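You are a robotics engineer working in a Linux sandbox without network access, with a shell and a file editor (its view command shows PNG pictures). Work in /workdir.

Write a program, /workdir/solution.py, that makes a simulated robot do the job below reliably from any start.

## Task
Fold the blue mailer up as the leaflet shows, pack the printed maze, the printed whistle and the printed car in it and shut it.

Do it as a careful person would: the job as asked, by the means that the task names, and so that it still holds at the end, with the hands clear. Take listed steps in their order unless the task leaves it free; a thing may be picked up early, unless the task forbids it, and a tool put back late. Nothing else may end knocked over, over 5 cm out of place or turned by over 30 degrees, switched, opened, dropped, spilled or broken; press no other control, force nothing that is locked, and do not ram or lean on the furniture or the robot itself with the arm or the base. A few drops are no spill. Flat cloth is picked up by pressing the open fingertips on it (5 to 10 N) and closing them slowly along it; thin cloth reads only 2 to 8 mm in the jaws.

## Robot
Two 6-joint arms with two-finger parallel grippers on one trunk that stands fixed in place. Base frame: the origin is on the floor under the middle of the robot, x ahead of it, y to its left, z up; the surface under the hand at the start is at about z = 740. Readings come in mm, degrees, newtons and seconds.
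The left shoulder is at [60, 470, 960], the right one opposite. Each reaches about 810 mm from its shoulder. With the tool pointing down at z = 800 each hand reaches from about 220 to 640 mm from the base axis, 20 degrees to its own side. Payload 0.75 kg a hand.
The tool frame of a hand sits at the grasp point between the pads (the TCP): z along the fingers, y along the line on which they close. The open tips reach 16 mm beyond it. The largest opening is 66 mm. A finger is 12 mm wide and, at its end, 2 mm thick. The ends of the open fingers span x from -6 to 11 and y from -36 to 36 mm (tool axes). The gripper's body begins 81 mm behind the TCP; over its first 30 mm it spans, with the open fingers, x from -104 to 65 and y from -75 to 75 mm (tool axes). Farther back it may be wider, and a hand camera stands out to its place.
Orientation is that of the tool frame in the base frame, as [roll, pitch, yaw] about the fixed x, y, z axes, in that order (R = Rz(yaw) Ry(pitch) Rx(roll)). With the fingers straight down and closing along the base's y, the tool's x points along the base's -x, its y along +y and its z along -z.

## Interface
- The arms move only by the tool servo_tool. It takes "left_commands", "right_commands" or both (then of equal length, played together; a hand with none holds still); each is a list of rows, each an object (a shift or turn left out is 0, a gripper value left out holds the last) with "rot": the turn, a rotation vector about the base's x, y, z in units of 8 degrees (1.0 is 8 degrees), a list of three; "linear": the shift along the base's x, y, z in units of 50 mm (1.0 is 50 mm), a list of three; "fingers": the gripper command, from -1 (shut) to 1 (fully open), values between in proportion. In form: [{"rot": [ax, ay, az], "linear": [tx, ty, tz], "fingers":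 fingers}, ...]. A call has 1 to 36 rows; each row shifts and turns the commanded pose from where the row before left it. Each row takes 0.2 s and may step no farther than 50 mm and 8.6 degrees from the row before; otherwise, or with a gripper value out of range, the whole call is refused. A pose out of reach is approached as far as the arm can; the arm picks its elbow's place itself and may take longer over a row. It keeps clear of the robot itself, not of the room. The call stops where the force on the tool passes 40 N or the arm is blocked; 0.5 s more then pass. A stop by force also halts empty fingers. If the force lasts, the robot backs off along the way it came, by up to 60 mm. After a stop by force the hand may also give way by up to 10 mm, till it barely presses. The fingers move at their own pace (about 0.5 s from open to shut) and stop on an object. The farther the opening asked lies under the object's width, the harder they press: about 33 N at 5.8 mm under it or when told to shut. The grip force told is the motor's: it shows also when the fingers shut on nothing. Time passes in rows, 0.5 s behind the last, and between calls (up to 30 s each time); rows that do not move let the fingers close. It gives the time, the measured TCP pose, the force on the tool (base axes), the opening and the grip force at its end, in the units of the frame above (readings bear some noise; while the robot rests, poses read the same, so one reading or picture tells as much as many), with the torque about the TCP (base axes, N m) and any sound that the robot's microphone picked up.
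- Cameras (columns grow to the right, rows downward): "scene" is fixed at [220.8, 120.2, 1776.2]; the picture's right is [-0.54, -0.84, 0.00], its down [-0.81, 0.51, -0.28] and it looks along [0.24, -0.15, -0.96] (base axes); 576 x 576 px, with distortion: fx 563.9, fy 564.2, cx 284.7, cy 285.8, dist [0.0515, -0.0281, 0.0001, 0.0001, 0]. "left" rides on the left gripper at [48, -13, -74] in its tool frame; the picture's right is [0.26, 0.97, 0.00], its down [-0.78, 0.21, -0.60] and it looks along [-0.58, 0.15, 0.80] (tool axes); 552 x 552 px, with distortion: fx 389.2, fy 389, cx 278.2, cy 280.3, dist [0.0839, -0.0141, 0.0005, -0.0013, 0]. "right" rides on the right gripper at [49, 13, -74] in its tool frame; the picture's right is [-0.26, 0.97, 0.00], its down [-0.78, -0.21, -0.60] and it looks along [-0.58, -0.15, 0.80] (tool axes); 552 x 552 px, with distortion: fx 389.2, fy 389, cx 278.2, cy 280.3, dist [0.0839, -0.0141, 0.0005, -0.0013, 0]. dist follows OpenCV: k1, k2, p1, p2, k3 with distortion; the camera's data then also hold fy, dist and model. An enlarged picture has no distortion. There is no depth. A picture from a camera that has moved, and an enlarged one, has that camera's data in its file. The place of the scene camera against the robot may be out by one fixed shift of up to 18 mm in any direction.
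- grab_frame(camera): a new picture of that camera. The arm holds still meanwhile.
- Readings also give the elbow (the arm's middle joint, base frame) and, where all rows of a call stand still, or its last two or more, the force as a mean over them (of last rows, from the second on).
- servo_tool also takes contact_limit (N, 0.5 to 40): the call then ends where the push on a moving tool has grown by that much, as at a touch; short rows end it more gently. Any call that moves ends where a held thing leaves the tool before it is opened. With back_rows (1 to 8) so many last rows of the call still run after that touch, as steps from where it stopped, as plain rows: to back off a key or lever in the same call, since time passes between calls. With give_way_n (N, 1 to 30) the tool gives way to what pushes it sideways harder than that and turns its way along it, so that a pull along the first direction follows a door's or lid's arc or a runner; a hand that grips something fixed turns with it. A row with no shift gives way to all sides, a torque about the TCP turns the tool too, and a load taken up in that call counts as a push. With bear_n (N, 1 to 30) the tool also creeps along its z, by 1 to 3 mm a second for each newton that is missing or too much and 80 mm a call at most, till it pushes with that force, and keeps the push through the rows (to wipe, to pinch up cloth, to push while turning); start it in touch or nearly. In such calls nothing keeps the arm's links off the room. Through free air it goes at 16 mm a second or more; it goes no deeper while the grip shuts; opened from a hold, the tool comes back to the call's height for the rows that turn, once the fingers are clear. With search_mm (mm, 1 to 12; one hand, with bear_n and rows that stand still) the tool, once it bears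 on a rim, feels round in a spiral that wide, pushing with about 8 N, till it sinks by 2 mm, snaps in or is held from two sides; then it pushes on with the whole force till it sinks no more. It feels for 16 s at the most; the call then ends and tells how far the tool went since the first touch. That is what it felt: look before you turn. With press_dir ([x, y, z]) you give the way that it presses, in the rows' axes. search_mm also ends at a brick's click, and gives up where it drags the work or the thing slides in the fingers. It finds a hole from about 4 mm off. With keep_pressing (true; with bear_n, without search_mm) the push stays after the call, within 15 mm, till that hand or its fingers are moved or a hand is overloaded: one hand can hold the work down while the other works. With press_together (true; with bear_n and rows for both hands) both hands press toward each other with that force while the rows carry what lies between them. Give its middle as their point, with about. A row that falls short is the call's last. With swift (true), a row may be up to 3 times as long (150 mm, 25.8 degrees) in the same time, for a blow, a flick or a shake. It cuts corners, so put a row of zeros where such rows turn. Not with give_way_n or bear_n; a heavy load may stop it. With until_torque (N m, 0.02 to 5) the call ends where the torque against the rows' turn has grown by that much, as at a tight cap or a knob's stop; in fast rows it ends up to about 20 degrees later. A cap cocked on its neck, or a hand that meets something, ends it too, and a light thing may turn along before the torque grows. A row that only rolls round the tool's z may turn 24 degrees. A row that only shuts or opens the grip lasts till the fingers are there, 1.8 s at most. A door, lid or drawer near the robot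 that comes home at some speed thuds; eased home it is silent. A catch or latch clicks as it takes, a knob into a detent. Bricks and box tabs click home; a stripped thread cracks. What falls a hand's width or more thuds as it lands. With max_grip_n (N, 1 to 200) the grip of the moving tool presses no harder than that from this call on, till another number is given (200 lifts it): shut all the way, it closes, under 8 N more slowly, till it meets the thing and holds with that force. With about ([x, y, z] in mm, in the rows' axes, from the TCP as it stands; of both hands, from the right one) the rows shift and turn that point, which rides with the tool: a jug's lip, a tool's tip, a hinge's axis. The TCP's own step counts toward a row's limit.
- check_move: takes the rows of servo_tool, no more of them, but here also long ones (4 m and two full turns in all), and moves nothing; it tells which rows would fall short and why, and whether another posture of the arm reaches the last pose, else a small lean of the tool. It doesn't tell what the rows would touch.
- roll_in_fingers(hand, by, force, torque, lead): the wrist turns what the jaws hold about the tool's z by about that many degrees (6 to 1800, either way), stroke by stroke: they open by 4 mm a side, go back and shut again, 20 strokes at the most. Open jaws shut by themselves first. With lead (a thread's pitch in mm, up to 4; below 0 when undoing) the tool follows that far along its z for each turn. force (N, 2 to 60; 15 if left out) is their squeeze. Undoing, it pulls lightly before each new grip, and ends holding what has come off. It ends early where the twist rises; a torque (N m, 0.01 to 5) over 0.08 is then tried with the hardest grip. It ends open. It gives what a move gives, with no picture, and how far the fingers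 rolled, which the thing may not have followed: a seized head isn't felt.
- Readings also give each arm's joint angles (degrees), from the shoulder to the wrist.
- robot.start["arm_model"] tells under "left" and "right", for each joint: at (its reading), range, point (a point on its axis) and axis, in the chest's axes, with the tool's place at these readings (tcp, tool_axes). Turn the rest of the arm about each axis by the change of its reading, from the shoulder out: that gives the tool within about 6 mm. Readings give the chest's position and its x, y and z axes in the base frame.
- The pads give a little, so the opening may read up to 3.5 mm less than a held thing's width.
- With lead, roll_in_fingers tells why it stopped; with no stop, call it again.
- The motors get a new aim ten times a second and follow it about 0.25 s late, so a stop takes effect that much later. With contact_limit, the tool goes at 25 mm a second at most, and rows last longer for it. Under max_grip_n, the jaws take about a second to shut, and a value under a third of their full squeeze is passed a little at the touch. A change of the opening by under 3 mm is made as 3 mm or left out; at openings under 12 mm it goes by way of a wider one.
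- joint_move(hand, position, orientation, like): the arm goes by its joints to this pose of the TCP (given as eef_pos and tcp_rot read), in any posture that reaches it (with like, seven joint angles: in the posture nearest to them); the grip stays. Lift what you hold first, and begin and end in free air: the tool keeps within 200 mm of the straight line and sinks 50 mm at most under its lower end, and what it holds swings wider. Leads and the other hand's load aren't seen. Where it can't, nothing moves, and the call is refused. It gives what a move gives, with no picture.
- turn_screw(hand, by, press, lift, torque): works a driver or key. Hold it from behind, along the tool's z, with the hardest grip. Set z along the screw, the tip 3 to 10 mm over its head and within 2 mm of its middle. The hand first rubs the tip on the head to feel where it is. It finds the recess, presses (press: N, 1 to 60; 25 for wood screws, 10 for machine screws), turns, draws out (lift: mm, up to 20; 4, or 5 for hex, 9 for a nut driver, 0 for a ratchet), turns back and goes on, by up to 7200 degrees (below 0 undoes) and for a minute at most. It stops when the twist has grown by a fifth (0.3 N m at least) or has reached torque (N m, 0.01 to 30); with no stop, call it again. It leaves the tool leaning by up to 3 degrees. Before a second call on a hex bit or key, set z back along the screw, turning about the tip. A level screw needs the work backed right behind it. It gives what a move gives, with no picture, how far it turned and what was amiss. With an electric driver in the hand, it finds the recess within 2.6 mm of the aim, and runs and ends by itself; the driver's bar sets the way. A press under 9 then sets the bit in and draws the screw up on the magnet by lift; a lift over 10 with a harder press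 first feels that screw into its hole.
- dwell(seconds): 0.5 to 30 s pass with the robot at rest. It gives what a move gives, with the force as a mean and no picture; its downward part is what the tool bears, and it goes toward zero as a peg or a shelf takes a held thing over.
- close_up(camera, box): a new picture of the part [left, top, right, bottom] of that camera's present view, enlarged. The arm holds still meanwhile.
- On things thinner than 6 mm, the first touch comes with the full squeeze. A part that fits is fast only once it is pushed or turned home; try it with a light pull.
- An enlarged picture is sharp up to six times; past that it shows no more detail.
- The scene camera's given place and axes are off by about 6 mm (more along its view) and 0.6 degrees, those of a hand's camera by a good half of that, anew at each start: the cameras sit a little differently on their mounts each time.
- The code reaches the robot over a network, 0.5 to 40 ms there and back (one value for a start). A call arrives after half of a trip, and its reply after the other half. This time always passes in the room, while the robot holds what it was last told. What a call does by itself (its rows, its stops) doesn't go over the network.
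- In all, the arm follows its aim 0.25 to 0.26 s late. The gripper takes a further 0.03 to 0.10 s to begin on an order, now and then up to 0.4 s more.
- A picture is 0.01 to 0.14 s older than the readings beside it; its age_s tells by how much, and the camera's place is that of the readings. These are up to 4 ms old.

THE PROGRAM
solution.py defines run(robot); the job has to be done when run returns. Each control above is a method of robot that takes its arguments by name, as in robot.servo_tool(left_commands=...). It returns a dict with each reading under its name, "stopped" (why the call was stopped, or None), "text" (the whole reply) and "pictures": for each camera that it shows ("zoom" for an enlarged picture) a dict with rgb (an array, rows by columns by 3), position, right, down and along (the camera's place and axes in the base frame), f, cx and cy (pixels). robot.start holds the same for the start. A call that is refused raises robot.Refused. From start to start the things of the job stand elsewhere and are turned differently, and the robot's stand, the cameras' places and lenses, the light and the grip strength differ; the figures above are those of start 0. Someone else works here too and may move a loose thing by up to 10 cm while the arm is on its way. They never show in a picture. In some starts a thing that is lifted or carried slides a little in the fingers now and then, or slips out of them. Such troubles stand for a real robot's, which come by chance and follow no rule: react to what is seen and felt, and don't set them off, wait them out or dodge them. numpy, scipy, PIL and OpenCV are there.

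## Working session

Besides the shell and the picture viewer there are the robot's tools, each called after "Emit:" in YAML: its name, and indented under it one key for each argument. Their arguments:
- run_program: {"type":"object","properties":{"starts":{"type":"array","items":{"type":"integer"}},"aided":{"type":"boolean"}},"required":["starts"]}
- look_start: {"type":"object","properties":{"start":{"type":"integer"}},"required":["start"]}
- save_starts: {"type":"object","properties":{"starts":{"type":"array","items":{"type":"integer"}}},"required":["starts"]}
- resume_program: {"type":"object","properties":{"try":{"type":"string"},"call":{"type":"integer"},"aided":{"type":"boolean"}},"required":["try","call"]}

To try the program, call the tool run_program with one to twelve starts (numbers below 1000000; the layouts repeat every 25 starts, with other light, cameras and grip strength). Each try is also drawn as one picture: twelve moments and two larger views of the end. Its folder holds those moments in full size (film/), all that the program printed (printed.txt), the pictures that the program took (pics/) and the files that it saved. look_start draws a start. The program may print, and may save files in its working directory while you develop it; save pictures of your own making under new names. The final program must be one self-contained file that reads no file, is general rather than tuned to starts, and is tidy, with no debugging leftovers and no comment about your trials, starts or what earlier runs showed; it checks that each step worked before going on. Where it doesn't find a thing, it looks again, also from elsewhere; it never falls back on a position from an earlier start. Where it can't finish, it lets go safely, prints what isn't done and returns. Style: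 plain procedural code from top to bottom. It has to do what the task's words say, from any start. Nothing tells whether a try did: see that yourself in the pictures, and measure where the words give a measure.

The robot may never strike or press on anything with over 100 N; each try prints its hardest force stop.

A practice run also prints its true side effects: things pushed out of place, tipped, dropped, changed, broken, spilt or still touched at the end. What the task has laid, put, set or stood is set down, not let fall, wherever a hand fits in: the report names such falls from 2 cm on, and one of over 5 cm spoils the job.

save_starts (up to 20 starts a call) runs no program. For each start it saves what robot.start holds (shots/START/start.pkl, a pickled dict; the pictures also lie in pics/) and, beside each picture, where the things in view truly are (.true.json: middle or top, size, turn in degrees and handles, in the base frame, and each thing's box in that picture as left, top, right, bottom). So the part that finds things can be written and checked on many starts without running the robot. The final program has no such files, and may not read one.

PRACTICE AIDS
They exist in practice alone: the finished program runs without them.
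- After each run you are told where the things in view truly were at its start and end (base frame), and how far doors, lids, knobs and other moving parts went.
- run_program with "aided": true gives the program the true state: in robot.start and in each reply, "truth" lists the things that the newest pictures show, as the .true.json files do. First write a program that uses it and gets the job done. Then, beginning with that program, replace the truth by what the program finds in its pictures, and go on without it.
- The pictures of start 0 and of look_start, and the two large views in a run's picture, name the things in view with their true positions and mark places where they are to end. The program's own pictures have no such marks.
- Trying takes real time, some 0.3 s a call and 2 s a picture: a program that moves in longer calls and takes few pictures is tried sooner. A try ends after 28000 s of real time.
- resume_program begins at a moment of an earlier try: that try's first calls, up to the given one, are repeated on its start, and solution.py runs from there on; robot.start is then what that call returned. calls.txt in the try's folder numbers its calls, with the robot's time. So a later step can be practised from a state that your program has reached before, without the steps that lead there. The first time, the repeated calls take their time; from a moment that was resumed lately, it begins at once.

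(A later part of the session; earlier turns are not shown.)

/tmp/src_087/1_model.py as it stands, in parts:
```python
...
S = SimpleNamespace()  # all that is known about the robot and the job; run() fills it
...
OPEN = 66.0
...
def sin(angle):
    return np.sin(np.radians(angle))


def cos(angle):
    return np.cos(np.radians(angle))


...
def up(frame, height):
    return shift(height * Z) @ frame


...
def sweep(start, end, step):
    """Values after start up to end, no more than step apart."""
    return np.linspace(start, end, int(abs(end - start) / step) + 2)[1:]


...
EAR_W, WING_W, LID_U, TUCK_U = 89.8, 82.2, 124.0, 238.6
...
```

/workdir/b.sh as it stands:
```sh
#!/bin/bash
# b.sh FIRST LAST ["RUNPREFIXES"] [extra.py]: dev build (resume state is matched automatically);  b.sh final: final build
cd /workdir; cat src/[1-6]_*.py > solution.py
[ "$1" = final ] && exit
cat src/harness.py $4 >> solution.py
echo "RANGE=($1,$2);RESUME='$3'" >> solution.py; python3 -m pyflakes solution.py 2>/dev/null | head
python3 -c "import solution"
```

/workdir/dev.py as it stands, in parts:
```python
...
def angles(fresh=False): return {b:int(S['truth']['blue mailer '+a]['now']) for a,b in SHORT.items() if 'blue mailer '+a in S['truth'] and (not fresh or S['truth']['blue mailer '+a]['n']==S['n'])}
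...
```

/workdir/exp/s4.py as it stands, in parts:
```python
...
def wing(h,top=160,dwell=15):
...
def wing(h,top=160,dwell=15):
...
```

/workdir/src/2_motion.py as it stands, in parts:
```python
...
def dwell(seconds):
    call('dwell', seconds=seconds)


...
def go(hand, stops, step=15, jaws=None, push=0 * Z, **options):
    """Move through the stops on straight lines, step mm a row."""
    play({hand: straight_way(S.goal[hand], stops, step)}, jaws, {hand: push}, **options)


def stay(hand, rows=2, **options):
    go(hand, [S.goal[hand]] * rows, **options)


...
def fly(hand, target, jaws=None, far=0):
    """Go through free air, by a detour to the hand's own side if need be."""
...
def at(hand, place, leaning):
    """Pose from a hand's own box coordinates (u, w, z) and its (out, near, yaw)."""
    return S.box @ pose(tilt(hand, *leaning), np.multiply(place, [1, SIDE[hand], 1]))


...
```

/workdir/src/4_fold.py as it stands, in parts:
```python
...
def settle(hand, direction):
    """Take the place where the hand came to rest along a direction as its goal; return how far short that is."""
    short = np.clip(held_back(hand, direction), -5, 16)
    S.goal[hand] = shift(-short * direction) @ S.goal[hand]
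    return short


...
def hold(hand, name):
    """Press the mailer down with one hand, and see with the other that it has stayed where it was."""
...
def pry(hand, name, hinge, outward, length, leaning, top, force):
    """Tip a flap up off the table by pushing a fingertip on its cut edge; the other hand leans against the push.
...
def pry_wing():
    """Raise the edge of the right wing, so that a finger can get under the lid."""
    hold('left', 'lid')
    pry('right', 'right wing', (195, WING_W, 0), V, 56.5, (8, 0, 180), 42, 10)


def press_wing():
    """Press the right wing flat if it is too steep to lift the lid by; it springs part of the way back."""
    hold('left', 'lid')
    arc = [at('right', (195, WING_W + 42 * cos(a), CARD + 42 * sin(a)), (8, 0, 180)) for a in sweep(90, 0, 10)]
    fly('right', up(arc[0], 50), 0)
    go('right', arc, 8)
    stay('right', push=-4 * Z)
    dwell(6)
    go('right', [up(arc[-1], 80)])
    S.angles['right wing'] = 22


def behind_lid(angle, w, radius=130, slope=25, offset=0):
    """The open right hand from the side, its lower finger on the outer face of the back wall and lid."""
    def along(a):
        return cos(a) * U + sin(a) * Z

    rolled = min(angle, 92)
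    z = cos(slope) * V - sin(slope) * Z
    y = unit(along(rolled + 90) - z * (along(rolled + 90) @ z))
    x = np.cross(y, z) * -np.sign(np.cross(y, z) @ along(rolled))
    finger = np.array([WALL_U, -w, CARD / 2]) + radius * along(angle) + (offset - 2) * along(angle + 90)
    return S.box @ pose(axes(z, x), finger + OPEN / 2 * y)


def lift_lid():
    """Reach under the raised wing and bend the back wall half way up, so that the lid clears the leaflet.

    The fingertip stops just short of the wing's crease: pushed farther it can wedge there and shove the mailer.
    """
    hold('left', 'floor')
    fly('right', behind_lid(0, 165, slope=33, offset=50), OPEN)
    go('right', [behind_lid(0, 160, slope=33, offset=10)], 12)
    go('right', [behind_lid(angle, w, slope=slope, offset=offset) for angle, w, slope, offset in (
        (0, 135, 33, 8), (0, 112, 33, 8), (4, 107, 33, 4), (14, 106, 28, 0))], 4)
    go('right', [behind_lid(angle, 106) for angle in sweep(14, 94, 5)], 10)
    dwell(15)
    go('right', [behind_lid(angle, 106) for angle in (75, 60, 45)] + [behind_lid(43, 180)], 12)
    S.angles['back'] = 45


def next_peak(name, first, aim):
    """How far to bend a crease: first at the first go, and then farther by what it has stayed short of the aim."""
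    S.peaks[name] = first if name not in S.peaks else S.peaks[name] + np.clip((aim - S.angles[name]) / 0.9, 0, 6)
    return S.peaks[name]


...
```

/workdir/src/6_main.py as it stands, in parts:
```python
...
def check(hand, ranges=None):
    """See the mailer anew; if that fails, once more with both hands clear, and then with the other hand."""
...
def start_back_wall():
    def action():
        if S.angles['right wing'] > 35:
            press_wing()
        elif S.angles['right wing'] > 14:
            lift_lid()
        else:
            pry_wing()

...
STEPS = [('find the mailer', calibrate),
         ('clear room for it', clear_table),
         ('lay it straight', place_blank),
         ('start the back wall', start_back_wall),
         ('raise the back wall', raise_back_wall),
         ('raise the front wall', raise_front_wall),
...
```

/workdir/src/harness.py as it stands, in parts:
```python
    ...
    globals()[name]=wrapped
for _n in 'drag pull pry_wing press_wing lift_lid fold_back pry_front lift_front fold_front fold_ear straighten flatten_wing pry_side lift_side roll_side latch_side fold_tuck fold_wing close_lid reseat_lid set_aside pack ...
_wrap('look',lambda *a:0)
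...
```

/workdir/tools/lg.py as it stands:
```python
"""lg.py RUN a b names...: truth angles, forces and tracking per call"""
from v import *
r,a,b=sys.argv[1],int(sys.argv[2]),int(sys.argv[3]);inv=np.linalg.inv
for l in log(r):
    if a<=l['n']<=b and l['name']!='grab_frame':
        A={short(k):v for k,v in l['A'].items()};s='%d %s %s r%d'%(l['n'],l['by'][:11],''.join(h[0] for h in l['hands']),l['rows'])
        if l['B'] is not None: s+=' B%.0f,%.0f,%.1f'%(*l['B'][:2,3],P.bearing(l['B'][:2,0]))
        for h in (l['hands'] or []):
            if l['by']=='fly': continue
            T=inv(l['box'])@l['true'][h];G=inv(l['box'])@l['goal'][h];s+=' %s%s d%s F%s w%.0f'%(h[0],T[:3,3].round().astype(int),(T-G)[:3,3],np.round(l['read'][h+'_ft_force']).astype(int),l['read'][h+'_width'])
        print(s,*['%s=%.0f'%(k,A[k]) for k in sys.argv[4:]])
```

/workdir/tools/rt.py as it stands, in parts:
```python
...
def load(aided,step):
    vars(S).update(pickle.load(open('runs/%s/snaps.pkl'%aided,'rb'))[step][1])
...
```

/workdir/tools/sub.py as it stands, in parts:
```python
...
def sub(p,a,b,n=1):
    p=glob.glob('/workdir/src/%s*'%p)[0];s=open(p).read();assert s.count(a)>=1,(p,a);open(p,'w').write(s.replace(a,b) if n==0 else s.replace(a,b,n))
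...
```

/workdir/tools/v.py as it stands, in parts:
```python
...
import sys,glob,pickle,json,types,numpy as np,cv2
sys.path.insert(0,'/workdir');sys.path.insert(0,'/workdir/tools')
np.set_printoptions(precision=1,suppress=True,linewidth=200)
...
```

```bash
cd /workdir && cat runs/106*/out.txt | cut -c1-200;  python3 tools/lg.py 106,39887 145 190 back wingR | grep -v "^[0-9]* \(fly\|bear\|hold\|retreat\)" | cut -c1-200
```

```text
resumed 105_start39887 c157 mismatch 0.4
== step 3 call 157 t 313 real 30
157 lift_lid
   170 see 0.92 300,-97,-1.4 e6,6,0.4
   180 see 0.92 299,-95,-1.2 e5,8,0.6 lid=0(2)
== step 4 call 180 t 379 real 71
172 lift_lid r r4 B294,-103,-1.8 r[ 190 -142   38] d[1.1 0.1 1.2] F[-7 -2  3] w66 back=-0 wingR=31
173 lift_lid r r21 B294,-103,-1.8 r[177 -92  61] d[ 0.5 -0.6  2.3] F[ 7  2 -7] w66 back=5 wingR=37
174 lift_lid r r34 B294,-103,-1.8 r[  19 -106  132] d[0.4 0.2 1.5] F[ 6  0 -5] w66 back=0 wingR=37
175 lift_lid  r0 B294,-103,-1.8 back=0 wingR=37
176 lift_lid r r17 B294,-103,-1.8 r[ 131 -170  113] d[-0.4 -0.1  3.8] F[-2  1  1] w66 back=0 wingR=31
```

```bash
cd /workdir && python3 - <<'E'
import sys,re
s=open('/workdir/src/4_fold.py').read()
a=s.index('def lift_lid():');b=s.index('def next_peak')
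s=s[:a]+'''def lift_lid():
    """Reach under the raised wing and bend the back wall half way up, so that the lid clears the leaflet."""
    hold('left', 'floor')
    if S.angles['back'] < 10:  # the fingertip slides along the wing to the lid, lifting as it goes
        start, entry = 0, ((0, 135, 33, 8), (0, 115, 33, 7), (4, 105, 33, 0), (8, 95, 33, -3), (14, 85, 28, -6))
    else:
        start = S.angles['back'] - 12
        entry = ((start, 75, 33, 8),)
    fly('right', behind_lid(start, 165, slope=33, offset=50), OPEN)
    go('right', [behind_lid(start, 160, slope=33, offset=10)], 12)
    go('right', [behind_lid(angle, w, slope=slope, offset=offset) for angle, w, slope, offset in entry], 4)
    go('right', [behind_lid(angle, 75) for angle in sweep(start + 14, 90, 5)], 10)
    dwell(15)
    go('right', [behind_lid(angle, 75) for angle in (75, 60, 45)] + [behind_lid(43, 180)], 12)
    S.angles['back'] = 45


'''+s[b:]
open('/workdir/src/4_fold.py','w').write(s)
E
cat > exp/x6.py <<'E'
def _once(*a,**k):
    R={'back':(0,70),'right wing':(-5,70)}
    S.angles['right wing']=12
    hold('left','lid')
    go_=lambda a: at('right',(195,WING_W+40*cos(a)+8,8+40*sin(a)),(8,0,180))
    fly('right',up(at('right',(195,150,10),(8,0,180)),50),0)
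    go('right',[at('right',(195,150,10),(8,0,180))]+[at('right',(195,WING_W+5+50*cos(a),4+50*sin(a)),(8,0,180)) for a in sweep(10,88,8)],8)
    dwell(6);go('right',[up(S.goal['right'],70)]);S.angles['right wing']=45;check('right',R)
    lift_lid();check('right',R)
    start_back_wall()
STEPS[3]=('x',_once)
E
./b.sh 3 4 "104 105" exp/x6.py
```

```text
(no output)
```

Emit:
resume_program:
  try: "105_start39887"
  call: 157
  aided: true

```text
start 39887: the program ran to its end; ended at 1178 s after 355 calls; force stops 0; side effects: none; picture: runs/107_start39887/film.png
truly, at the start (base frame, mm): blue mailer middle [303.0, -90.0, 741.0], turned -52.0 degrees; printed maze middle [410.0, 249.0, 748.0], turned -173.0 degrees; blue mailer inside top [306.0, -88.0, 743.0], turned -52.0 degrees; printed whistle middle [606.0, 103.0, 748.0], turned -78.0 degrees; printed car middle [505.0, 205.0, 749.0], turned 166.0 degrees; transfer tape middle [285.0, 230.0, 750.0], turned -99.0 degrees; blue mailer left lid wing middle [380.0, 106.0, 741.0], turned to 0.0 degrees (shut 90.0, open 0.0); blue mailer back wall middle [375.0, -33.0, 741.0], turned to -0.0 degrees (shut 90.0, open 0.0); blue mailer right outer wall middle [381.0, -189.0, 741.0], turned to -0.0 degrees (shut 90.0, open 0.0); blue mailer left back ear middle [301.0, 57.0, 741.0], turned to 0.0 degrees (shut 90.0, open 0.0); blue mailer front wall middle [231.0, -147.0, 741.0], turned to 0.0 degrees (shut 90.0, open 0.0); blue mailer right back ear middle [446.0, -126.0, 741.0], turned to 0.0 degrees (shut 90.0, open 0.0); blue mailer right wall top middle [403.0, -217.0, 741.0], turned to 0.0 degrees (shut 90.0, open 0.0); blue mailer right front ear middle [304.0, -237.0, 741.0],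 turned to -0.0 degrees (shut 90.0, open 0.0); blue mailer left outer wall middle [225.0, 8.0, 741.0], turned to -0.0 degrees (shut 90.0, open 0.0); blue mailer tuck flap middle [513.0, 76.0, 741.0], turned to -0.0 degrees (shut 90.0, open 0.0)
truly, at the end (base frame, mm): blue mailer middle [394.0, -113.0, 742.0], turned -90.0 degrees; printed maze middle [376.0, 344.0, 748.0], turned -155.0 degrees; blue mailer inside top [398.0, -113.0, 743.0], turned -90.0 degrees; printed whistle middle [548.0, 343.0, 748.0], turned 8.0 degrees; printed car middle [456.0, 341.0, 749.0], turned -155.0 degrees; blue mailer right lid wing middle [535.0, -212.0, 834.0], turned to 47.8 degrees (shut 90.0, open 0.0); blue mailer right wall top middle [392.0, -274.0, 742.0], turned to 0.7 degrees (shut 90.0, open 0.0); blue mailer right inner wall middle [392.0, -310.0, 742.0], turned to -0.0 degrees (shut 90.0, open 0.0); blue mailer right outer wall middle [393.0, -239.0, 742.0], turned to 0.0 degrees (shut 90.0, open 0.0); blue mailer right back ear middle [476.0, -229.0, 761.0], turned to 0.0 degrees (shut 90.0, open 0.0); blue mailer right front ear middle [302.0, -228.0, 742.0], turned to 0.0 degrees (shut 90.0, open 0.0); transfer tape middle [285.0, 230.0, 750.0], turned -99.0 degrees; blue mailer back wall middle [478.0, -113.0, 762.0], turned to 39.8 degrees (shut 90.0, open 0.0); blue mailer lid middle [547.0, -114.0, 819.0], turned to -0.6 degrees (shut 90.0, open 0.0); blue mailer front wall middle [302.0, -112.0, 742.0], turned to 0.1 degrees (shut 90.0, open 0.0); blue mailer tuck flap middle [614.0, -114.0, 874.0], turned to 0.4 degrees (shut 90.0, open 0.0)
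truly, parts that move: blue mailer left lid wing turns from 90 (shut) to 0 (open) degrees: 0 at the start, 0 to 0.5 on the way, 0.5 at the end; blue mailer back wall turns from 90 (shut) to 0 (open) degrees: -0 at the start, -0.1 to 87 on the way, 39.8 at the end; blue mailer right outer wall turns from 90 (shut) to 0 (open) degrees: -0 at the start, -0.1 to 0.2 on the way, 0 at the end; blue mailer left back ear turns from 90 (shut) to 0 (open) degrees: 0 at the start, 0 to 0.2 on the way, 0.2 at the end; blue mailer front wall turns from 90 (shut) to 0 (open) degrees: 0 at the start, 0 to 0.1 on the way, 0.1 at the end; blue mailer right back ear turns from 90 (shut) to 0 (open) degrees: 0 at the start, 0 to 0.1 on the way, 0 at the end; blue mailer right wall top turns from 90 (shut) to 0 (open) degrees: 0 at the start, 0 to 0.7 on the way, 0.7 at the end; blue mailer right front ear turns from 90 (shut) to 0 (open) degrees: -0 at the start, -0 to -0 on the way, 0 at the end
ok
```

```bash
cd /workdir && cat runs/107*/out.txt | cut -c1-200;  python3 tools/lg.py 107,39887 145 290 back wingR | grep -v "^[0-9]* \(fly\|bear\|hold\|retreat\|drag\)" | cut -c1-200
```

```text
resumed 105_start39887 c157 mismatch 0.6
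== step 3 call 157 t 313 real 0
   165 see 0.93 299,-96,-1.2 e5,7,0.6
165 lift_lid
   178 see 0.93 300,-98,-1.1 e6,6,0.7
   188 see 0.92 302,-94,1.5 e5,8,0.8 back=14 wingR=41
188 press_wing
   201 LOST 0.30 302,-94,1.5 e3,8,1.0 front=1(56)
   205 LOST 0.25 302,-94,1.5 e5,8,1.2 front=1(56)
    SETBACK 205 look the mailer is not where it was
    SETBACK 205 press_wing the mailer is not where it was
205 recover
   212 LOST 0.21 302,-94,1.5 e1,8,0.6 front=1
   216 LOST 0.23 302,-94,1.5 e1,8,0.6 outerL=0(10)
    SETBACK 216 look the mailer is not where it was
216 recover
   221 LOST 0.21 302,-94,1.5 e1,8,0.6 outerL=0(10)
   225 LOST 0.23 302,-94,1.5 e1,8,0.6 outerL=0(10)
    SETBACK 225 look the mailer is not where it was
225 recover
   230 see 0.80 303,-97,1.6 e2,5,0.8 back=-0(16) outerL=1
230 press_wing
   241 LOST 0.44 303,-97,1.6 e4,5,0.9 front=1(56) back=-0(16)
   245 LOST 0.47 303,-97,1.6 e4,5,0.5 front=1(56) back=-0(16)
    SETBACK 245 look the mailer is not where it was
    SETBACK 245 press_wing the mailer is not where it was
245 recover
   252 LOST 0.43 303,-97,1.6 e2,5,0.9 front=1 back=-0(16) outerL=1(10)
   256 LOST 0.50 303,-97,1.6 e4,5,0.9 front=1(56) back=-0(16) outerL=1
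    SETBACK 256 look the mailer is not where it was
256 recover
   261 LOST 0.30 303,-97,1.6 e2,5,0.9 front=1 back=-0(16) outerL=1(10)
   265 LOST 0.43 303,-97,1.6 e4,5,0.9 front=1(56) back=-0(16) outerL=1
    SETBACK 265 look the mailer is not where it was
265 recover
   270 see 0.79 303,-98,1.5 e2,4,0.7 front=1 back=-1(16)
270 press_wing
   281 LOST 0.43 303,-98,1.5 e4,4,0.9 front=1(56) back=-1(16)
   285 LOST 0.44 303,-98,1.5 e4,4,0.5 front=1(56) back=-1(16)
    SETBACK 285 look the mailer is not where it was
    SETBACK 285 press_wing the mailer is not where it was
285 recover
   292 LOST 0.31 303,-98,1.5 e2,4,0.8 front=1 back=-1(16) outerL=0(10)
   296 LOST 0.38 303,-98,1.5 e4,4,0.8 front=1(56) back=-1(16) outerL=0
    SETBACK 296 look the mailer is not where it was
296 recover
   301 LOST 0.26 303,-98,1.5 e2,4,0.8 front=1 back=-1(16) outerL=0(10)
   305 LOST 0.36 303,-98,1.5 e4,4,0.8 front=1(56) back=-1(16) outerL=0
    SETBACK 305 look the mailer is not where it was
305 recover
   310 see 0.79 303,-97,1.7 e2,5,0.7 front=1 back=-1(16)
310 press_wing
   321 LOST 0.44 303,-97,1.7 e4,5,0.9 front=1(57) back=-1(16)
   325 LOST 0.47 303,-97,1.7 e4,5,0.5 front=1(57) back=-1(16)
    SETBACK 325 look the mailer is not where it was
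    SETBACK 325 press_wing the mailer is not where it was
325 recover
   332 LOST 0.28 303,-97,1.7 e2,5,0.5 front=1 back=-1(16) outerL=1(10)
   336 LOST 0.42 303,-97,1.7 e4,5,0.9 front=1(57) back=-1(16) outerL=1
    SETBACK 336 look the mailer is not where it was
336 recover
   341 LOST 0.29 303,-97,1.7 e2,5,0.5 front=1 back=-1(16) outerL=1(10)
   345 LOST 0.41 303,-97,1.7 e4,5,0.9 front=1(57) back=-1(16) outerL=1
    SETBACK 345 look the mailer is not where it was
345 recover
   350 see 0.79 303,-97,1.8 e2,5,0.9 front=1 back=-1(16)
350 press_wing
   361 LOST 0.45 303,-97,1.8 e4,5,1.0 front=1(57) back=-1(16)
   365 LOST 0.46 303,-97,1.8 e4,5,0.7 front=1(57) back=-1(16)
    SETBACK 365 look the mailer is not where it was
    SETBACK 365 press_wing the mailer is not where it was
365 recover
   372 LOST 0.36 303,-97,1.8 e2,4,0.7 front=1 back=-1(16) outerL=1(10)
   376 LOST 0.45 303,-97,1.8 e4,4,1.0 front=1(57) back=-1(16) outerL=1
    SETBACK 376 look the mailer is not where it was
376 recover
   381 LOST 0.35 303,-97,1.8 e2,4,0.7 front=1 back=-1(16) outerL=1(10)
   385 LOST 0.43 303,-97,1.8 e4,4,1.0 front=1(57) back=-1(16) outerL=1
    SETBACK 385 look the mailer is not where it was
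385 recover
   390 see 0.79 303,-97,1.9 e2,5,0.8 front=1 back=-1(16)
390 press_wing
   401 LOST 0.45 303,-97,1.9 e4,5,1.1 front=1(57) back=-1(16)
   405 LOST 0.47 303,-97,1.9 e4,5,0.5 front=1(56) back=-1(16)
    SETBACK 405 look the mailer is not where it was
    SETBACK 405 press_wing the mailer is not where it was
405 recover
   412 LOST 0.35 303,-97,1.9 e2,5,0.7 front=1 back=-1(16) outerL=1(10)
   416 LOST 0.43 303,-97,1.9 e4,5,1.1 front=1(57) back=-1(16) outerL=1
    SETBACK 416 look the mailer is not where it was
416 recover
   421 LOST 0.31 303,-97,1.9 e2,5,0.7 front=1 back=-1(16) outerL=1(10)
   425 LOST 0.41 303,-97,1.9 e4,5,1.1 front=1(57) back=-1(16) outerL=1
    SETBACK 425 look the mailer is not where it was
425 recover
   430 see 0.77 302,-97,2.0 e2,5,0.9 front=1 back=-1(16) wingR=45(40)
430 press_wing
   441 LOST 0.42 302,-97,2.0 e3,5,1.1 front=1(57) back=-1(16) wingR=45(40)
   445 LOST 0.45 302,-97,2.0 e4,5,0.7 front=1(57) back=-1(16) wingR=45(40)
    SETBACK 445 look the mailer is not where it was
    SETBACK 445 press_wing the mailer is not where it was
445 recover
   452 LOST 0.31 302,-97,2.0 e2,5,0.8 front=1 back=-1(16) outerL=1(10) wingR=45(40)
   456 LOST 0.42 302,-97,2.0 e3,5,1.1 front=1(56) back=-1(16) outerL=1 wingR=45(40)
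    SETBACK 456 look the mailer is not where it was
456 recover
   461 LOST 0.30 302,-97,2.0 e2,5,0.8 front=1 back=-1(16) outerL=1(10) wingR=45(40)
   465 LOST 0.39 302,-97,2.0 e3,5,1.1 front=1(56) back=-1(16) outerL=1 wingR=45(40)
    SETBACK 465 look the mailer is not where it was
465 recover
   470 see 0.77 306,-94,1.8 e7,8,0.8 front=1(56) back=-1(16) wingR=35(40)
470 lift_lid
   481 see 0.70 305,-96,1.8 e6,7,0.5 front=1 back=-1(17) wingR=35(40)
   491 see 0.87 305,-93,3.5 e5,7,0.6 back=44 wingR=48
491 drag
   512 see 0.94 400,-104,0.2 e6,9,0.6 back=40
== step 4 call 512 t 1178 real 678
159 _once r r19 B294,-104,-1.8 r[195 -89  54] d[-0.2  0.2  0.3] F[-9 -5  1] w0 back=-0 wingR=32
160 _once  r0 B294,-104,-1.8 back=-0 wingR=32
161 _once r r5 B294,-104,-1.7 r[195 -87 128] d[0.1 1.6 4.4] F[-1 -2 -5] w0 back=-0 wingR=32
180 lift_lid r r4 B294,-104,-1.7 r[ 190 -142   39] d[ 0.6 -0.1  1.4] F[-7 -2  4] w66 back=-0 wingR=32
181 lift_lid r r23 B295,-103,-1.0 r[183 -75  54] d[ 4.4 -4.7  1.2] F[ 3 -3  2] w66 back=4 wingR=52
182 lift_lid r r32 B298,-102,0.8 r[ 28 -76 133] d[ 0.4 -0.7  1.4] F[ 8  1 -5] w66 back=14 wingR=52
183 lift_lid  r0 B298,-102,0.8 back=14 wingR=52
184 lift_lid r r18 B298,-102,0.8 r[ 131 -171  112] d[-0.5 -0.3  2.2] F[ 4  0 -4] w66 back=14 wingR=40
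```

```bash
cd /workdir && python3 - <<'E'
import pickle,numpy as np
np.set_printoptions(precision=1,suppress=True,linewidth=200)
inv=np.linalg.inv
for run,a,b in(('086_start29',148,164),('107_start39887',172,184)):
  L=pickle.load(open('runs/%s/log.pkl'%run,'rb'))
  for l in L:
    if a<=l['n']<=b and l['name']!='grab_frame':
        print(l['n'],l['by'],'L',(inv(l['box'])@l['true']['left'])[:3,3],l['read']['left_ft_force'],'B',l['B'][:3,3],l['B'][:3,2])
E
```

```text
148 hold L [-29.7  45.3  86.5] [5.4, -10.6, -3.1] B [ 295.2 -110.   740. ] [0. 0. 1.]
149 bear_down L [-30.9  46.1  26.7] [0.5, -0.9, 3.0] B [ 295.2 -110.   740. ] [0. 0. 1.]
150 bear_down L [-31.2  46.9  24.3] [-1.6, 3.6, 2.5] B [ 295.2 -110.   740. ] [0. 0. 1.]
151 bear_down L [-31.2  46.9  24.3] [-2.1, 4.2, 2.3] B [ 295.2 -110.   740. ] [0. 0. 1.]
152 bear L [-33.8  53.8  20.8] [-0.2, 1.0, -2.0] B [ 295.2 -110.   740. ] [0. 0. 1.]
153 bear L [-35.4  57.6  17.7] [1.2, -3.5, -0.8] B [ 295.2 -110.   740. ] [0. 0. 1.]
154 fly L [-35.9  58.4  17.1] [0.8, -1.9, -1.6] B [ 295.2 -110.   740. ] [0. 0. 1.]
156 fly L [-36.   58.5  17.1] [0.8, -1.6, -1.6] B [ 295.2 -110.   740. ] [0. 0. 1.]
158 fly L [-36.8  58.   17. ] [0.5, -1.0, -2.2] B [ 295.2 -110.   740. ] [0. 0. 1.]
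159 lift_lid L [-36.8  58.   17. ] [0.6, -1.4, -0.8] B [ 295.2 -110.   740. ] [0. 0. 1.]
160 lift_lid L [-37.1  58.   17.1] [0.3, -1.8, -2.1] B [289.2 -96.8 740. ] [0. 0. 1.]
161 lift_lid L [-38.   57.5  17.6] [0.1, -0.1, -0.4] B [281.1 -88.5 740. ] [0. 0. 1.]
162 lift_lid L [-37.1  57.6  18. ] [0.3, 0.1, 0.0] B [281.1 -88.5 740. ] [0. 0. 1.]
163 lift_lid L [-37.1  57.7  18.1] [0.1, -0.2, -0.1] B [281.1 -88.5 740. ] [0. 0. 1.]
164 fly L [-37.   57.7  18.2] [0.4, 0.4, 0.7] B [281.1 -88.5 740. ] [0. 0. 1.]
172 bear_down L [-30.1  42.3   4.5] [0.7, 1.0, 15.0] B [ 294.1 -103.9  740. ] [ 0. -0.  1.]
173 bear L [-30.1  42.4   4.4] [-1.1, 1.0, 15.7] B [ 294.1 -103.9  740. ] [ 0. -0.  1.]
174 bear L [-30.4  42.1   4.2] [1.4, -1.6, 24.1] B [ 294.1 -103.9  740. ] [ 0. -0.  1.]
175 fly L [-30.4  42.    4.2] [0.9, -1.5, 23.6] B [ 294.1 -103.9  740. ] [ 0. -0.  1.]
177 fly L [-30.5  42.2   4.3] [-2.1, 1.6, 19.6] B [ 294.1 -103.9  740. ] [ 0. -0.  1.]
179 fly L [-30.9  43.8   4.3] [-1.2, 2.4, 21.9] B [ 294.1 -103.9  740. ] [ 0. -0.  1.]
180 lift_lid L [-30.9  43.8   4.3] [-2.0, 2.4, 21.4] B [ 294.1 -103.9  740. ] [ 0. -0.  1.]
181 lift_lid L [-30.5  44.1   4.2] [-1.9, 3.1, 24.3] B [ 295.2 -103.2  740. ] [ 0. -0.  1.]
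182 lift_lid L [-29.4  44.5   4.2] [1.2, 0.4, 25.3] B [ 297.5 -101.8  740. ] [0. 0. 1.]
183 lift_lid L [-29.4  44.6   4.2] [1.0, 0.7, 22.1] B [ 297.5 -101.9  740. ] [0. 0. 1.]
184 lift_lid L [-29.4  44.6   4.2] [0.8, 0.7, 22.8] B [ 297.5 -101.9  740. ] [0. 0. 1.]
```

```bash
cd /workdir && cat > tools/holds.py <<'E'
"""holds.py PREFIXES: holders that did not get down"""
import sys,glob,pickle,numpy as np
np.set_printoptions(precision=0,suppress=True,linewidth=200)
inv=np.linalg.inv
n=0
for p in sys.argv[1:]:
  for d in sorted(glob.glob('/workdir/runs/%s*/log.pkl'%p)):
    L=pickle.load(open(d,'rb'))
    for i,l in enumerate(L[:-6]):
        if l['by']=='hold' and L[i+1]['by']=='bear_down':
            h=l['hands'][0];e=L[i+5];n+=1
            want=(inv(l['box'])@L[i+2]['goal'][h])[:3,3];got=(inv(l['box'])@e['true'][h])[:3,3]
            if abs(got-want).max()>7 or e['read'][h+'_ft_force'][2]<7: print(d.split('/')[-2],l['n'],h,want,got-want,e['read'][h+'_ft_force'],l['box'][:2,3],np.round(e['read'][h+'_joint angles']))
print(n)
E
python3 tools/holds.py 08 09 10 | cut -c1-200
```

```text
086_start29 148 left [-28.  45.   6.] [-7. 13. 12.] [1.2, -3.5, -0.8] [ 297. -108.] [ 67.  42.   0.  88.  19.  26. 141.]
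097_start37 628 left [-12.  98.  73.] [-10.   3. -25.] [-2.0, 0.9, 4.0] [396. -16.] [  30.   48.    0.  112.  113.   68. -159.]
097_start37 642 left [-12.  93.  73.] [-11.   4. -26.] [-4.9, 2.5, 4.9] [397. -14.] [  30.   48.    0.  112.  113.   68. -159.]
097_start37 656 left [-12.  93.  73.] [-10.   4. -27.] [-1.2, 0.8, 3.0] [397. -15.] [  30.   48.    0.  112.  113.   68. -159.]
098_start37 628 left [-12.  98.  73.] [ -9.   3. -24.] [-1.8, 0.5, 3.1] [396. -16.] [  30.   47.    0.  112.  113.   68. -160.]
098_start37 642 left [-12.  94.  73.] [-10.   4. -26.] [-2.1, 1.3, 3.8] [397. -14.] [  30.   48.    0.  112.  113.   68. -159.]
701
```

```bash
cd /workdir && python3 - <<'E'
import sys,re
sys.path.insert(0,'/workdir/tools')
from sub import *
s=open('/workdir/src/4_fold.py').read()
a=s.index('def press_wing():');b=s.index('def behind_lid')
s=s[:a]+s[b:]
a=s.index('def lift_lid():');b=s.index('def next_peak')
s=s[:a]+'''def lift_lid():
    """Reach under the raised wing and bend the back wall half way up, so that the lid clears the leaflet.

    The fingertip skims the table as far as the wing's crease: lifting farther out only bends the wing.
    """
    hold('left', 'floor')
    start, table = max(S.angles['back'] - 6, 0), 0

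    def place(angle, w, offset=5):
        return up(behind_lid(start + angle, w, slope=33, offset=offset), table)

    fly('right', place(0, 165, 50), OPEN)
    go('right', [place(0, 155, 10)], 12)
    if start == 0:
        go('right', [place(0, 155, 2.5)], 3)
        stay('right', push=-5 * Z)
        table = settle('right', -Z)
    go('right', [place(angle, w) for angle, w in ((0, 153), (0, 91), (2, 86), (6, 82), (14, 79))], 4)
    go('right', [behind_lid(angle, 76) for angle in sweep(start + 16, 90, 5)], 10)
    dwell(15)
    go('right', [behind_lid(angle, 76) for angle in (75, 60, 45)] + [behind_lid(43, 180)], 12)
    S.angles['back'] = 45


'''+s[b:]
open('/workdir/src/4_fold.py','w').write(s)
sub('6','''        if S.angles['right wing'] > 35:
            press_wing()
        elif S.angles['right wing'] > 14:''','''        if S.angles['right wing'] > 14:''')
E
sed -i "s/pry_wing press_wing lift_lid/pry_wing lift_lid/" src/harness.py
cat > exp/x6.py <<'E'
def _once(*a,**k):
    R={'back':(0,70),'right wing':(-5,70)}
    if PRY: pry_wing();check('right',R)
    lift_lid();check('right',R)
STEPS[3]=('x',_once)
E
cp exp/x6.py exp/x7.py; echo "PRY=0" >> exp/x6.py; echo "PRY=1" >> exp/x7.py
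./b.sh 3 4 "104 105" exp/x6.py; sed -n '/^def held_back/,/^def /p;/^def stay/,/^def /p' src/2_motion.py
```

```text
def stay(hand, rows=2, **options):
    go(hand, [S.goal[hand]] * rows, **options)


def held_back(hand, direction):
def held_back(hand, direction):
    """How far the hand has stayed behind its goal along a direction, as when it touches something."""
    return (S.goal[hand][:3, 3] - true_pose(hand)[:3, 3]) @ direction


# ---------------------------------------------------------------- free ways

def loft(sections, step):
```

Emit:
resume_program:
  try: "105_start39887"
  call: 157
  aided: true

```text
start 39887: the program ran to its end; ended at 381 s after 25 calls; force stops 0; side effects: order box is still touched; picture: runs/108_start39887/film.png
truly, at the start (base frame, mm): blue mailer middle [303.0, -90.0, 741.0], turned -52.0 degrees; printed maze middle [410.0, 249.0, 748.0], turned -173.0 degrees; blue mailer inside top [306.0, -88.0, 743.0], turned -52.0 degrees; printed whistle middle [606.0, 103.0, 748.0], turned -78.0 degrees; printed car middle [505.0, 205.0, 749.0], turned 166.0 degrees; transfer tape middle [285.0, 230.0, 750.0], turned -99.0 degrees; blue mailer left lid wing middle [380.0, 106.0, 741.0], turned to 0.0 degrees (shut 90.0, open 0.0); blue mailer back wall middle [375.0, -33.0, 741.0], turned to -0.0 degrees (shut 90.0, open 0.0); blue mailer right outer wall middle [381.0, -189.0, 741.0], turned to -0.0 degrees (shut 90.0, open 0.0); blue mailer left back ear middle [301.0, 57.0, 741.0], turned to 0.0 degrees (shut 90.0, open 0.0); blue mailer front wall middle [231.0, -147.0, 741.0], turned to 0.0 degrees (shut 90.0, open 0.0); blue mailer right back ear middle [446.0, -126.0, 741.0], turned to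 0.0 degrees (shut 90.0, open 0.0); blue mailer right wall top middle [403.0, -217.0, 741.0], turned to 0.0 degrees (shut 90.0, open 0.0); blue mailer right front ear middle [304.0, -237.0, 741.0], turned to -0.0 degrees (shut 90.0, open 0.0); blue mailer left outer wall middle [225.0, 8.0, 741.0], turned to -0.0 degrees (shut 90.0, open 0.0); blue mailer tuck flap middle [513.0, 76.0, 741.0], turned to -0.0 degrees (shut 90.0, open 0.0)
truly, at the end (base frame, mm): blue mailer middle [297.0, -101.0, 741.0], turned -90.0 degrees; printed maze middle [376.0, 344.0, 748.0], turned -155.0 degrees; blue mailer inside top [301.0, -101.0, 743.0], turned -90.0 degrees; printed whistle middle [548.0, 343.0, 748.0], turned 8.0 degrees; printed car middle [456.0, 341.0, 749.0], turned -155.0 degrees; blue mailer left outer wall middle [296.0, 25.0, 742.0], turned to 0.0 degrees (shut 90.0, open 0.0); blue mailer front wall middle [206.0, -102.0, 742.0], turned to 0.0 degrees (shut 90.0, open 0.0); blue mailer left front ear middle [206.0, 15.0, 742.0], turned to 0.0 degrees (shut 90.0, open 0.0); blue mailer left wall top middle [296.0, 61.0, 742.0], turned to -0.0 degrees (shut 90.0, open 0.0); blue mailer back wall middle [379.0, -101.0, 765.0], turned to 44.9 degrees (shut 90.0, open 0.0); blue mailer left back ear middle [377.0, 16.0, 764.0], turned to 0.2 degrees (shut 90.0, open 0.0); blue mailer right lid wing middle [434.0, -203.0, 838.0], turned to 31.7 degrees (shut 90.0, open 0.0); blue mailer left inner wall middle [296.0, 96.0, 742.0], turned to -0.0 degrees (shut 90.0, open 0.0); blue mailer right back ear middle [378.0, -217.0, 764.0], turned to 0.1 degrees (shut 90.0, open 0.0); blue mailer right front ear middle [207.0, -218.0, 742.0], turned to 0.0 degrees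 (shut 90.0, open 0.0); blue mailer right outer wall middle [297.0, -227.0, 742.0], turned to 0.2 degrees (shut 90.0, open 0.0)
truly, parts that move: blue mailer left lid wing turns from 90 (shut) to 0 (open) degrees: 0 at the start, 0 to 0.5 on the way, 0.5 at the end; blue mailer back wall turns from 90 (shut) to 0 (open) degrees: -0 at the start, -0.1 to 87.9 on the way, 44.9 at the end; blue mailer right outer wall turns from 90 (shut) to 0 (open) degrees: -0 at the start, -0 to 0.2 on the way, 0.2 at the end; blue mailer left back ear turns from 90 (shut) to 0 (open) degrees: 0 at the start, 0 to 0.2 on the way, 0.2 at the end; blue mailer front wall turns from 90 (shut) to 0 (open) degrees: 0 at the start, 0 to 0.1 on the way, 0 at the end; blue mailer right back ear turns from 90 (shut) to 0 (open) degrees: 0 at the start, 0 to 0.1 on the way, 0.1 at the end; blue mailer right wall top turns from 90 (shut) to 0 (open) degrees: 0 at the start, 0 to 0 on the way, -0 at the end; blue mailer right front ear turns from 90 (shut) to 0 (open) degrees: -0 at the start, -0 to -0 on the way, 0 at the end
ok
```

```bash
cd /workdir && cat runs/108*/out.txt | cut -c1-200 | head -20;  python3 tools/lg.py 108,39887 145 290 back wingR | grep -v "^[0-9]* \(fly\|bear\|hold\|retreat\|drag\)" | cut -c1-200; ./b.sh 3 4 "104 105" exp/x7.py
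```

```text
resumed 105_start39887 c157 mismatch 0.6
== step 3 call 157 t 313 real 0
157 lift_lid
   170 see 0.93 300,-97,-1.3 e6,7,0.5
   182 see 0.89 302,-94,1.0 e5,7,0.7 back=45
== step 4 call 182 t 381 real 50
172 lift_lid r r4 B294,-104,-1.8 r[ 190 -136   38] d[0.9 0.6 1.3] F[-7 -2  4] w66 back=-0 wingR=31
173 lift_lid r r3 B294,-103,-1.8 r[ 190 -137   32] d[0.6 0.5 2.1] F[-12  -4   9] w66 back=-0 wingR=31
174 lift_lid r r2 B294,-103,-1.8 r[ 190 -137   31] d[0.6 0.3 1.8] F[-10  -3  16] w65 back=-0 wingR=31
175 lift_lid r r27 B295,-103,-1.2 r[177 -66  65] d[ 1.8 -4.6  0.9] F[10 -1 -7] w66 back=12 wingR=34
176 lift_lid r r30 B297,-101,0.4 r[ 31 -78 134] d[ 3.3 -1.6  2.1] F[ 8 -1 -6] w66 back=87 wingR=33
177 lift_lid  r0 B297,-101,0.4 back=88 wingR=33
178 lift_lid r r18 B297,-101,0.4 r[ 131 -170  112] d[-1.1  0.5  2.8] F[ 3  2 -3] w66 back=45 wingR=32
```

Emit:
resume_program:
  try: "105_start39887"
  call: 157
  aided: true

```text
start 39887: the program ran to its end; ended at 412 s after 38 calls; force stops 0; side effects: order box is still touched; picture: runs/109_start39887/film.png
truly, at the start (base frame, mm): blue mailer middle [303.0, -90.0, 741.0], turned -52.0 degrees; printed maze middle [410.0, 249.0, 748.0], turned -173.0 degrees; blue mailer inside top [306.0, -88.0, 743.0], turned -52.0 degrees; printed whistle middle [606.0, 103.0, 748.0], turned -78.0 degrees; printed car middle [505.0, 205.0, 749.0], turned 166.0 degrees; transfer tape middle [285.0, 230.0, 750.0], turned -99.0 degrees; blue mailer left lid wing middle [380.0, 106.0, 741.0], turned to 0.0 degrees (shut 90.0, open 0.0); blue mailer back wall middle [375.0, -33.0, 741.0], turned to -0.0 degrees (shut 90.0, open 0.0); blue mailer right outer wall middle [381.0, -189.0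, 741.0], turned to -0.0 degrees (shut 90.0, open 0.0); blue mailer left back ear middle [301.0, 57.0, 741.0], turned to 0.0 degrees (shut 90.0, open 0.0); blue mailer front wall middle [231.0, -147.0, 741.0], turned to 0.0 degrees (shut 90.0, open 0.0); blue mailer right back ear middle [446.0, -126.0, 741.0], turned to 0.0 degrees (shut 90.0, open 0.0); blue mailer right wall top middle [403.0, -217.0, 741.0], turned to 0.0 degrees (shut 90.0, open 0.0); blue mailer right front ear middle [304.0, -237.0, 741.0], turned to -0.0 degrees (shut 90.0, open 0.0); blue mailer left outer wall middle [225.0, 8.0, 741.0], turned to -0.0 degrees (shut 90.0, open 0.0); blue mailer tuck flap middle [513.0, 76.0, 741.0], turned to -0.0 degrees (shut 90.0, open 0.0)
truly, at the end (base frame, mm): blue mailer middle [299.0, -100.0, 741.0], turned -88.0 degrees; printed maze middle [376.0, 344.0, 748.0], turned -155.0 degrees; blue mailer inside top [303.0, -100.0, 743.0], turned -88.0 degrees; printed whistle middle [548.0, 343.0, 748.0], turned 8.0 degrees; printed car middle [456.0, 341.0, 749.0], turned -155.0 degrees; blue mailer left outer wall middle [294.0, 26.0, 742.0], turned to 0.0 degrees (shut 90.0, open 0.0); blue mailer front wall middle [208.0, -103.0, 742.0], turned to 0.1 degrees (shut 90.0, open 0.0); blue mailer left front ear middle [205.0, 13.0, 742.0], turned to 0.0 degrees (shut 90.0, open 0.0); blue mailer left wall top middle [293.0, 62.0, 742.0], turned to -0.0 degrees (shut 90.0, open 0.0); blue mailer back wall middle [381.0, -97.0, 765.0], turned to 45.1 degrees (shut 90.0, open 0.0); blue mailer left back ear middle [376.0, 19.0, 764.0], turned to 0.2 degrees (shut 90.0, open 0.0); blue mailer right lid wing middle [437.0, -196.0, 839.0], turned to 37.7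 degrees (shut 90.0, open 0.0); blue mailer left inner wall middle [292.0, 97.0, 742.0], turned to -0.0 degrees (shut 90.0, open 0.0); blue mailer right back ear middle [384.0, -213.0, 764.0], turned to 0.1 degrees (shut 90.0, open 0.0); blue mailer right front ear middle [213.0, -219.0, 742.0], turned to 0.0 degrees (shut 90.0, open 0.0); blue mailer right outer wall middle [303.0, -226.0, 742.0], turned to 0.1 degrees (shut 90.0, open 0.0)
truly, parts that move: blue mailer left lid wing turns from 90 (shut) to 0 (open) degrees: 0 at the start, 0 to 0.5 on the way, 0.5 at the end; blue mailer back wall turns from 90 (shut) to 0 (open) degrees: -0 at the start, -0.1 to 88.2 on the way, 45.1 at the end; blue mailer right outer wall turns from 90 (shut) to 0 (open) degrees: -0 at the start, -0 to 0.1 on the way, 0.1 at the end; blue mailer left back ear turns from 90 (shut) to 0 (open) degrees: 0 at the start, 0 to 0.2 on the way, 0.2 at the end; blue mailer front wall turns from 90 (shut) to 0 (open) degrees: 0 at the start, 0 to 0.1 on the way, 0.1 at the end; blue mailer right back ear turns from 90 (shut) to 0 (open) degrees: 0 at the start, 0 to 0.1 on the way, 0.1 at the end; blue mailer right wall top turns from 90 (shut) to 0 (open) degrees: 0 at the start, 0 to 0 on the way, -0 at the end; blue mailer right front ear turns from 90 (shut) to 0 (open) degrees: -0 at the start, -0 to -0 on the way, 0 at the end
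ok
```

```bash
cd /workdir && cat runs/109*/out.txt | cut -c1-200 | head -20;  python3 tools/lg.py 109,39887 145 290 back wingR | grep -v "^[0-9]* \(fly\|bear\|hold\|retreat\|drag\)" | cut -c1-200
```

```text
resumed 105_start39887 c157 mismatch 0.6
== step 3 call 157 t 313 real 0
157 pry_wing
   170 see 0.90 300,-96,-1.2 e5,8,0.6 wingR=38
170 lift_lid
   183 see 0.93 301,-97,-1.4 e7,7,0.5
   195 see 0.91 304,-92,2.6 e5,7,0.6 back=44
== step 4 call 195 t 412 real 70
159 pry r r4 B294,-104,-1.8 r[ 192 -113   12] d[-2.7 -0.2 -0.2] F[2 1 3] w66 back=-0 wingR=31
160 pry r r3 B294,-104,-1.8 r[ 192 -113    7] d[-2.9 -0.2  2.2] F[ 0  0 10] w66 back=-0 wingR=31
161 pry r r2 B294,-104,-1.8 r[ 192 -113    7] d[-2.8 -0.3  2.2] F[-6 -4 15] w66 back=-0 wingR=31
162 pry lr r7 B294,-104,-1.8 l[187  64   3] d[-2.9 -2.5 -0.2] F[-2 11 24] w0 r[188 -86  10] d[-7.2 18.   3.6] F[-8 -6  3] w66 back=-0 wingR=38
163 pry r r16 B294,-104,-1.8 r[182 -71  42] d[-13.3  14.5  -6. ] F[-2 -2 -6] w66 back=-0 wingR=65
164 pry  r0 B294,-104,-1.8 back=-0 wingR=68
165 pry lr r1 B294,-104,-1.8 l[187  64   2] d[-2.9 -2.5 -0.4] F[-1  0 23] w0 r[195 -88  54] d[-0.4 -0.5  3.4] F[10  5 -4] w66 back=-0 wingR=38
166 pry r r8 B294,-104,-1.8 r[ 196 -105  105] d[ 1.2 -0.5  4.3] F[-1  1 -4] w66 back=-0 wingR=38
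185 lift_lid r r4 B294,-104,-1.8 r[ 189 -137   38] d[-0.3  0.5  1.1] F[-6 -1  4] w66 back=-0 wingR=38
186 lift_lid r r3 B294,-104,-1.8 r[ 189 -136   32] d[0.3 0.6 2.2] F[-10  -3   8] w66 back=-0 wingR=38
187 lift_lid r r2 B294,-104,-1.8 r[ 189 -137   31] d[0.4 0.4 1.8] F[-10  -3  16] w65 back=-0 wingR=38
188 lift_lid r r27 B295,-103,-1.0 r[177 -66  64] d[ 2.  -4.6 -0.1] F[ 8 -2 -7] w66 back=11 wingR=41
189 lift_lid r r30 B298,-100,1.6 r[ 33 -81 131] d[ 4.8 -4.7 -0.1] F[ 8 -5 -7] w66 back=85 wingR=49
190 lift_lid  r0 B299,-100,2.0 back=88 wingR=49
191 lift_lid r r18 B299,-100,2.0 r[ 131 -171  113] d[-0.8 -0.7  3.9] F[ 5  1 -4] w66 back=45 wingR=38
```

```bash
cd /workdir && sed -i 's/behind_lid(angle, 76) for/behind_lid(angle, 78) for/' src/4_fold.py && cat > exp/x7.py <<'E'
def _once(*a,**k):
    R={'back':(0,70),'right wing':(-5,70)}
    hold('left', 'lid')
    pry('right', 'right wing', (195, WING_W, 0), V, 56.5, (8, 0, 180), 72, 10);check('right',R)
    start_back_wall()
STEPS[3]=('x',_once)
E
./b.sh 3 13 "104 105" exp/x7.py
```

```text
(no output)
```

Emit:
resume_program:
  try: "105_start39887"
  call: 157
  aided: true

```text
start 39887: the program ran to its end; ended at 1603 s after 514 calls; force stops 0; side effects: none; picture: runs/110_start39887/film.png
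truly, at the start (base frame, mm): blue mailer middle [303.0, -90.0, 741.0], turned -52.0 degrees; printed maze middle [410.0, 249.0, 748.0], turned -173.0 degrees; blue mailer inside top [306.0, -88.0, 743.0], turned -52.0 degrees; printed whistle middle [606.0, 103.0, 748.0], turned -78.0 degrees; printed car middle [505.0, 205.0, 749.0], turned 166.0 degrees; transfer tape middle [285.0, 230.0, 750.0], turned -99.0 degrees; blue mailer left lid wing middle [380.0, 106.0, 741.0], turned to 0.0 degrees (shut 90.0, open 0.0); blue mailer back wall middle [375.0, -33.0, 741.0], turned to -0.0 degrees (shut 90.0, open 0.0); blue mailer right outer wall middle [381.0, -189.0, 741.0], turned to -0.0 degrees (shut 90.0, open 0.0); blue mailer left back ear middle [301.0, 57.0, 741.0], turned to 0.0 degrees (shut 90.0, open 0.0); blue mailer front wall middle [231.0, -147.0, 741.0], turned to 0.0 degrees (shut 90.0, open 0.0); blue mailer right back ear middle [446.0, -126.0, 741.0], turned to 0.0 degrees (shut 90.0, open 0.0); blue mailer right wall top middle [403.0, -217.0, 741.0], turned to 0.0 degrees (shut 90.0, open 0.0); blue mailer right front ear middle [304.0, -237.0, 741.0], turned to -0.0 degrees (shut 90.0, open 0.0); blue mailer left outer wall middle [225.0, 8.0, 741.0], turned to -0.0 degrees (shut 90.0, open 0.0); blue mailer tuck flap middle [513.0, 76.0, 741.0], turned to -0.0 degrees (shut 90.0, open 0.0)
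truly, at the end (base frame, mm): blue mailer middle [388.0, -22.0, 741.0], turned -91.0 degrees; printed maze middle [403.0, -20.0, 751.0], turned 178.0 degrees; blue mailer inside top [392.0, -22.0, 743.0], turned -91.0 degrees; printed whistle middle [407.0, 29.0, 751.0], turned -17.0 degrees; printed car middle [400.0, -77.0, 752.0], turned 179.0 degrees; transfer tape middle [285.0, 230.0, 750.0], turned -99.0 degrees; blue mailer right wall top middle [387.0, -113.0, 806.0], turned to 91.8 degrees (shut 90.0, open 0.0); blue mailer right outer wall middle [387.0, -116.0, 774.0], turned to 89.6 degrees (shut 90.0, open 0.0); blue mailer right inner wall middle [387.0, -109.0, 774.0], turned to 87.6 degrees (shut 90.0, open 0.0); blue mailer right lid wing middle [388.0, -102.0, 780.0], turned to 94.7 degrees (shut 90.0, open 0.0); blue mailer left wall top middle [390.0, 68.0, 806.0], turned to 92.5 degrees (shut 90.0, open 0.0); blue mailer left outer wall middle [390.0, 71.0, 774.0], turned to 89.6 degrees (shut 90.0, open 0.0); blue mailer left front ear middle [357.0, 68.0, 773.0], turned to 89.5 degrees (shut 90.0, open 0.0); blue mailer left inner wall middle [390.0, 64.0, 774.0], turned to 86.8 degrees (shut 90.0, open 0.0); blue mailer left lid wing middle [390.0, 58.0, 780.0], turned to 94.7 degrees (shut 90.0, open 0.0); blue mailer lid middle [389.0, -22.0, 804.0], turned to 91.2 degrees (shut 90.0, open 0.0)
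truly, parts that move: blue mailer left lid wing turns from 90 (shut) to 0 (open) degrees: 0 at the start, 0 to 160.1 on the way, 94.7 at the end; blue mailer back wall turns from 90 (shut) to 0 (open) degrees: -0 at the start, -0.1 to 140 on the way, 91.1 at the end; blue mailer right outer wall turns from 90 (shut) to 0 (open) degrees: -0 at the start, -0.1 to 90.4 on the way, 89.6 at the end; blue mailer left back ear turns from 90 (shut) to 0 (open) degrees: 0 at the start, -26.8 to 151.4 on the way, 89.5 at the end; blue mailer front wall turns from 90 (shut) to 0 (open) degrees: 0 at the start, 0 to 148.4 on the way, 89.2 at the end; blue mailer right back ear turns from 90 (shut) to 0 (open) degrees: 0 at the start, -26.8 to 148 on the way, 89.5 at the end; blue mailer right wall top turns from 90 (shut) to 0 (open) degrees: 0 at the start, -0.1 to 99.5 on the way, 91.8 at the end; blue mailer right front ear turns from 90 (shut) to 0 (open) degrees: -0 at the start, -27.8 to 152.9 on the way, 89.5 at the end
ok
```

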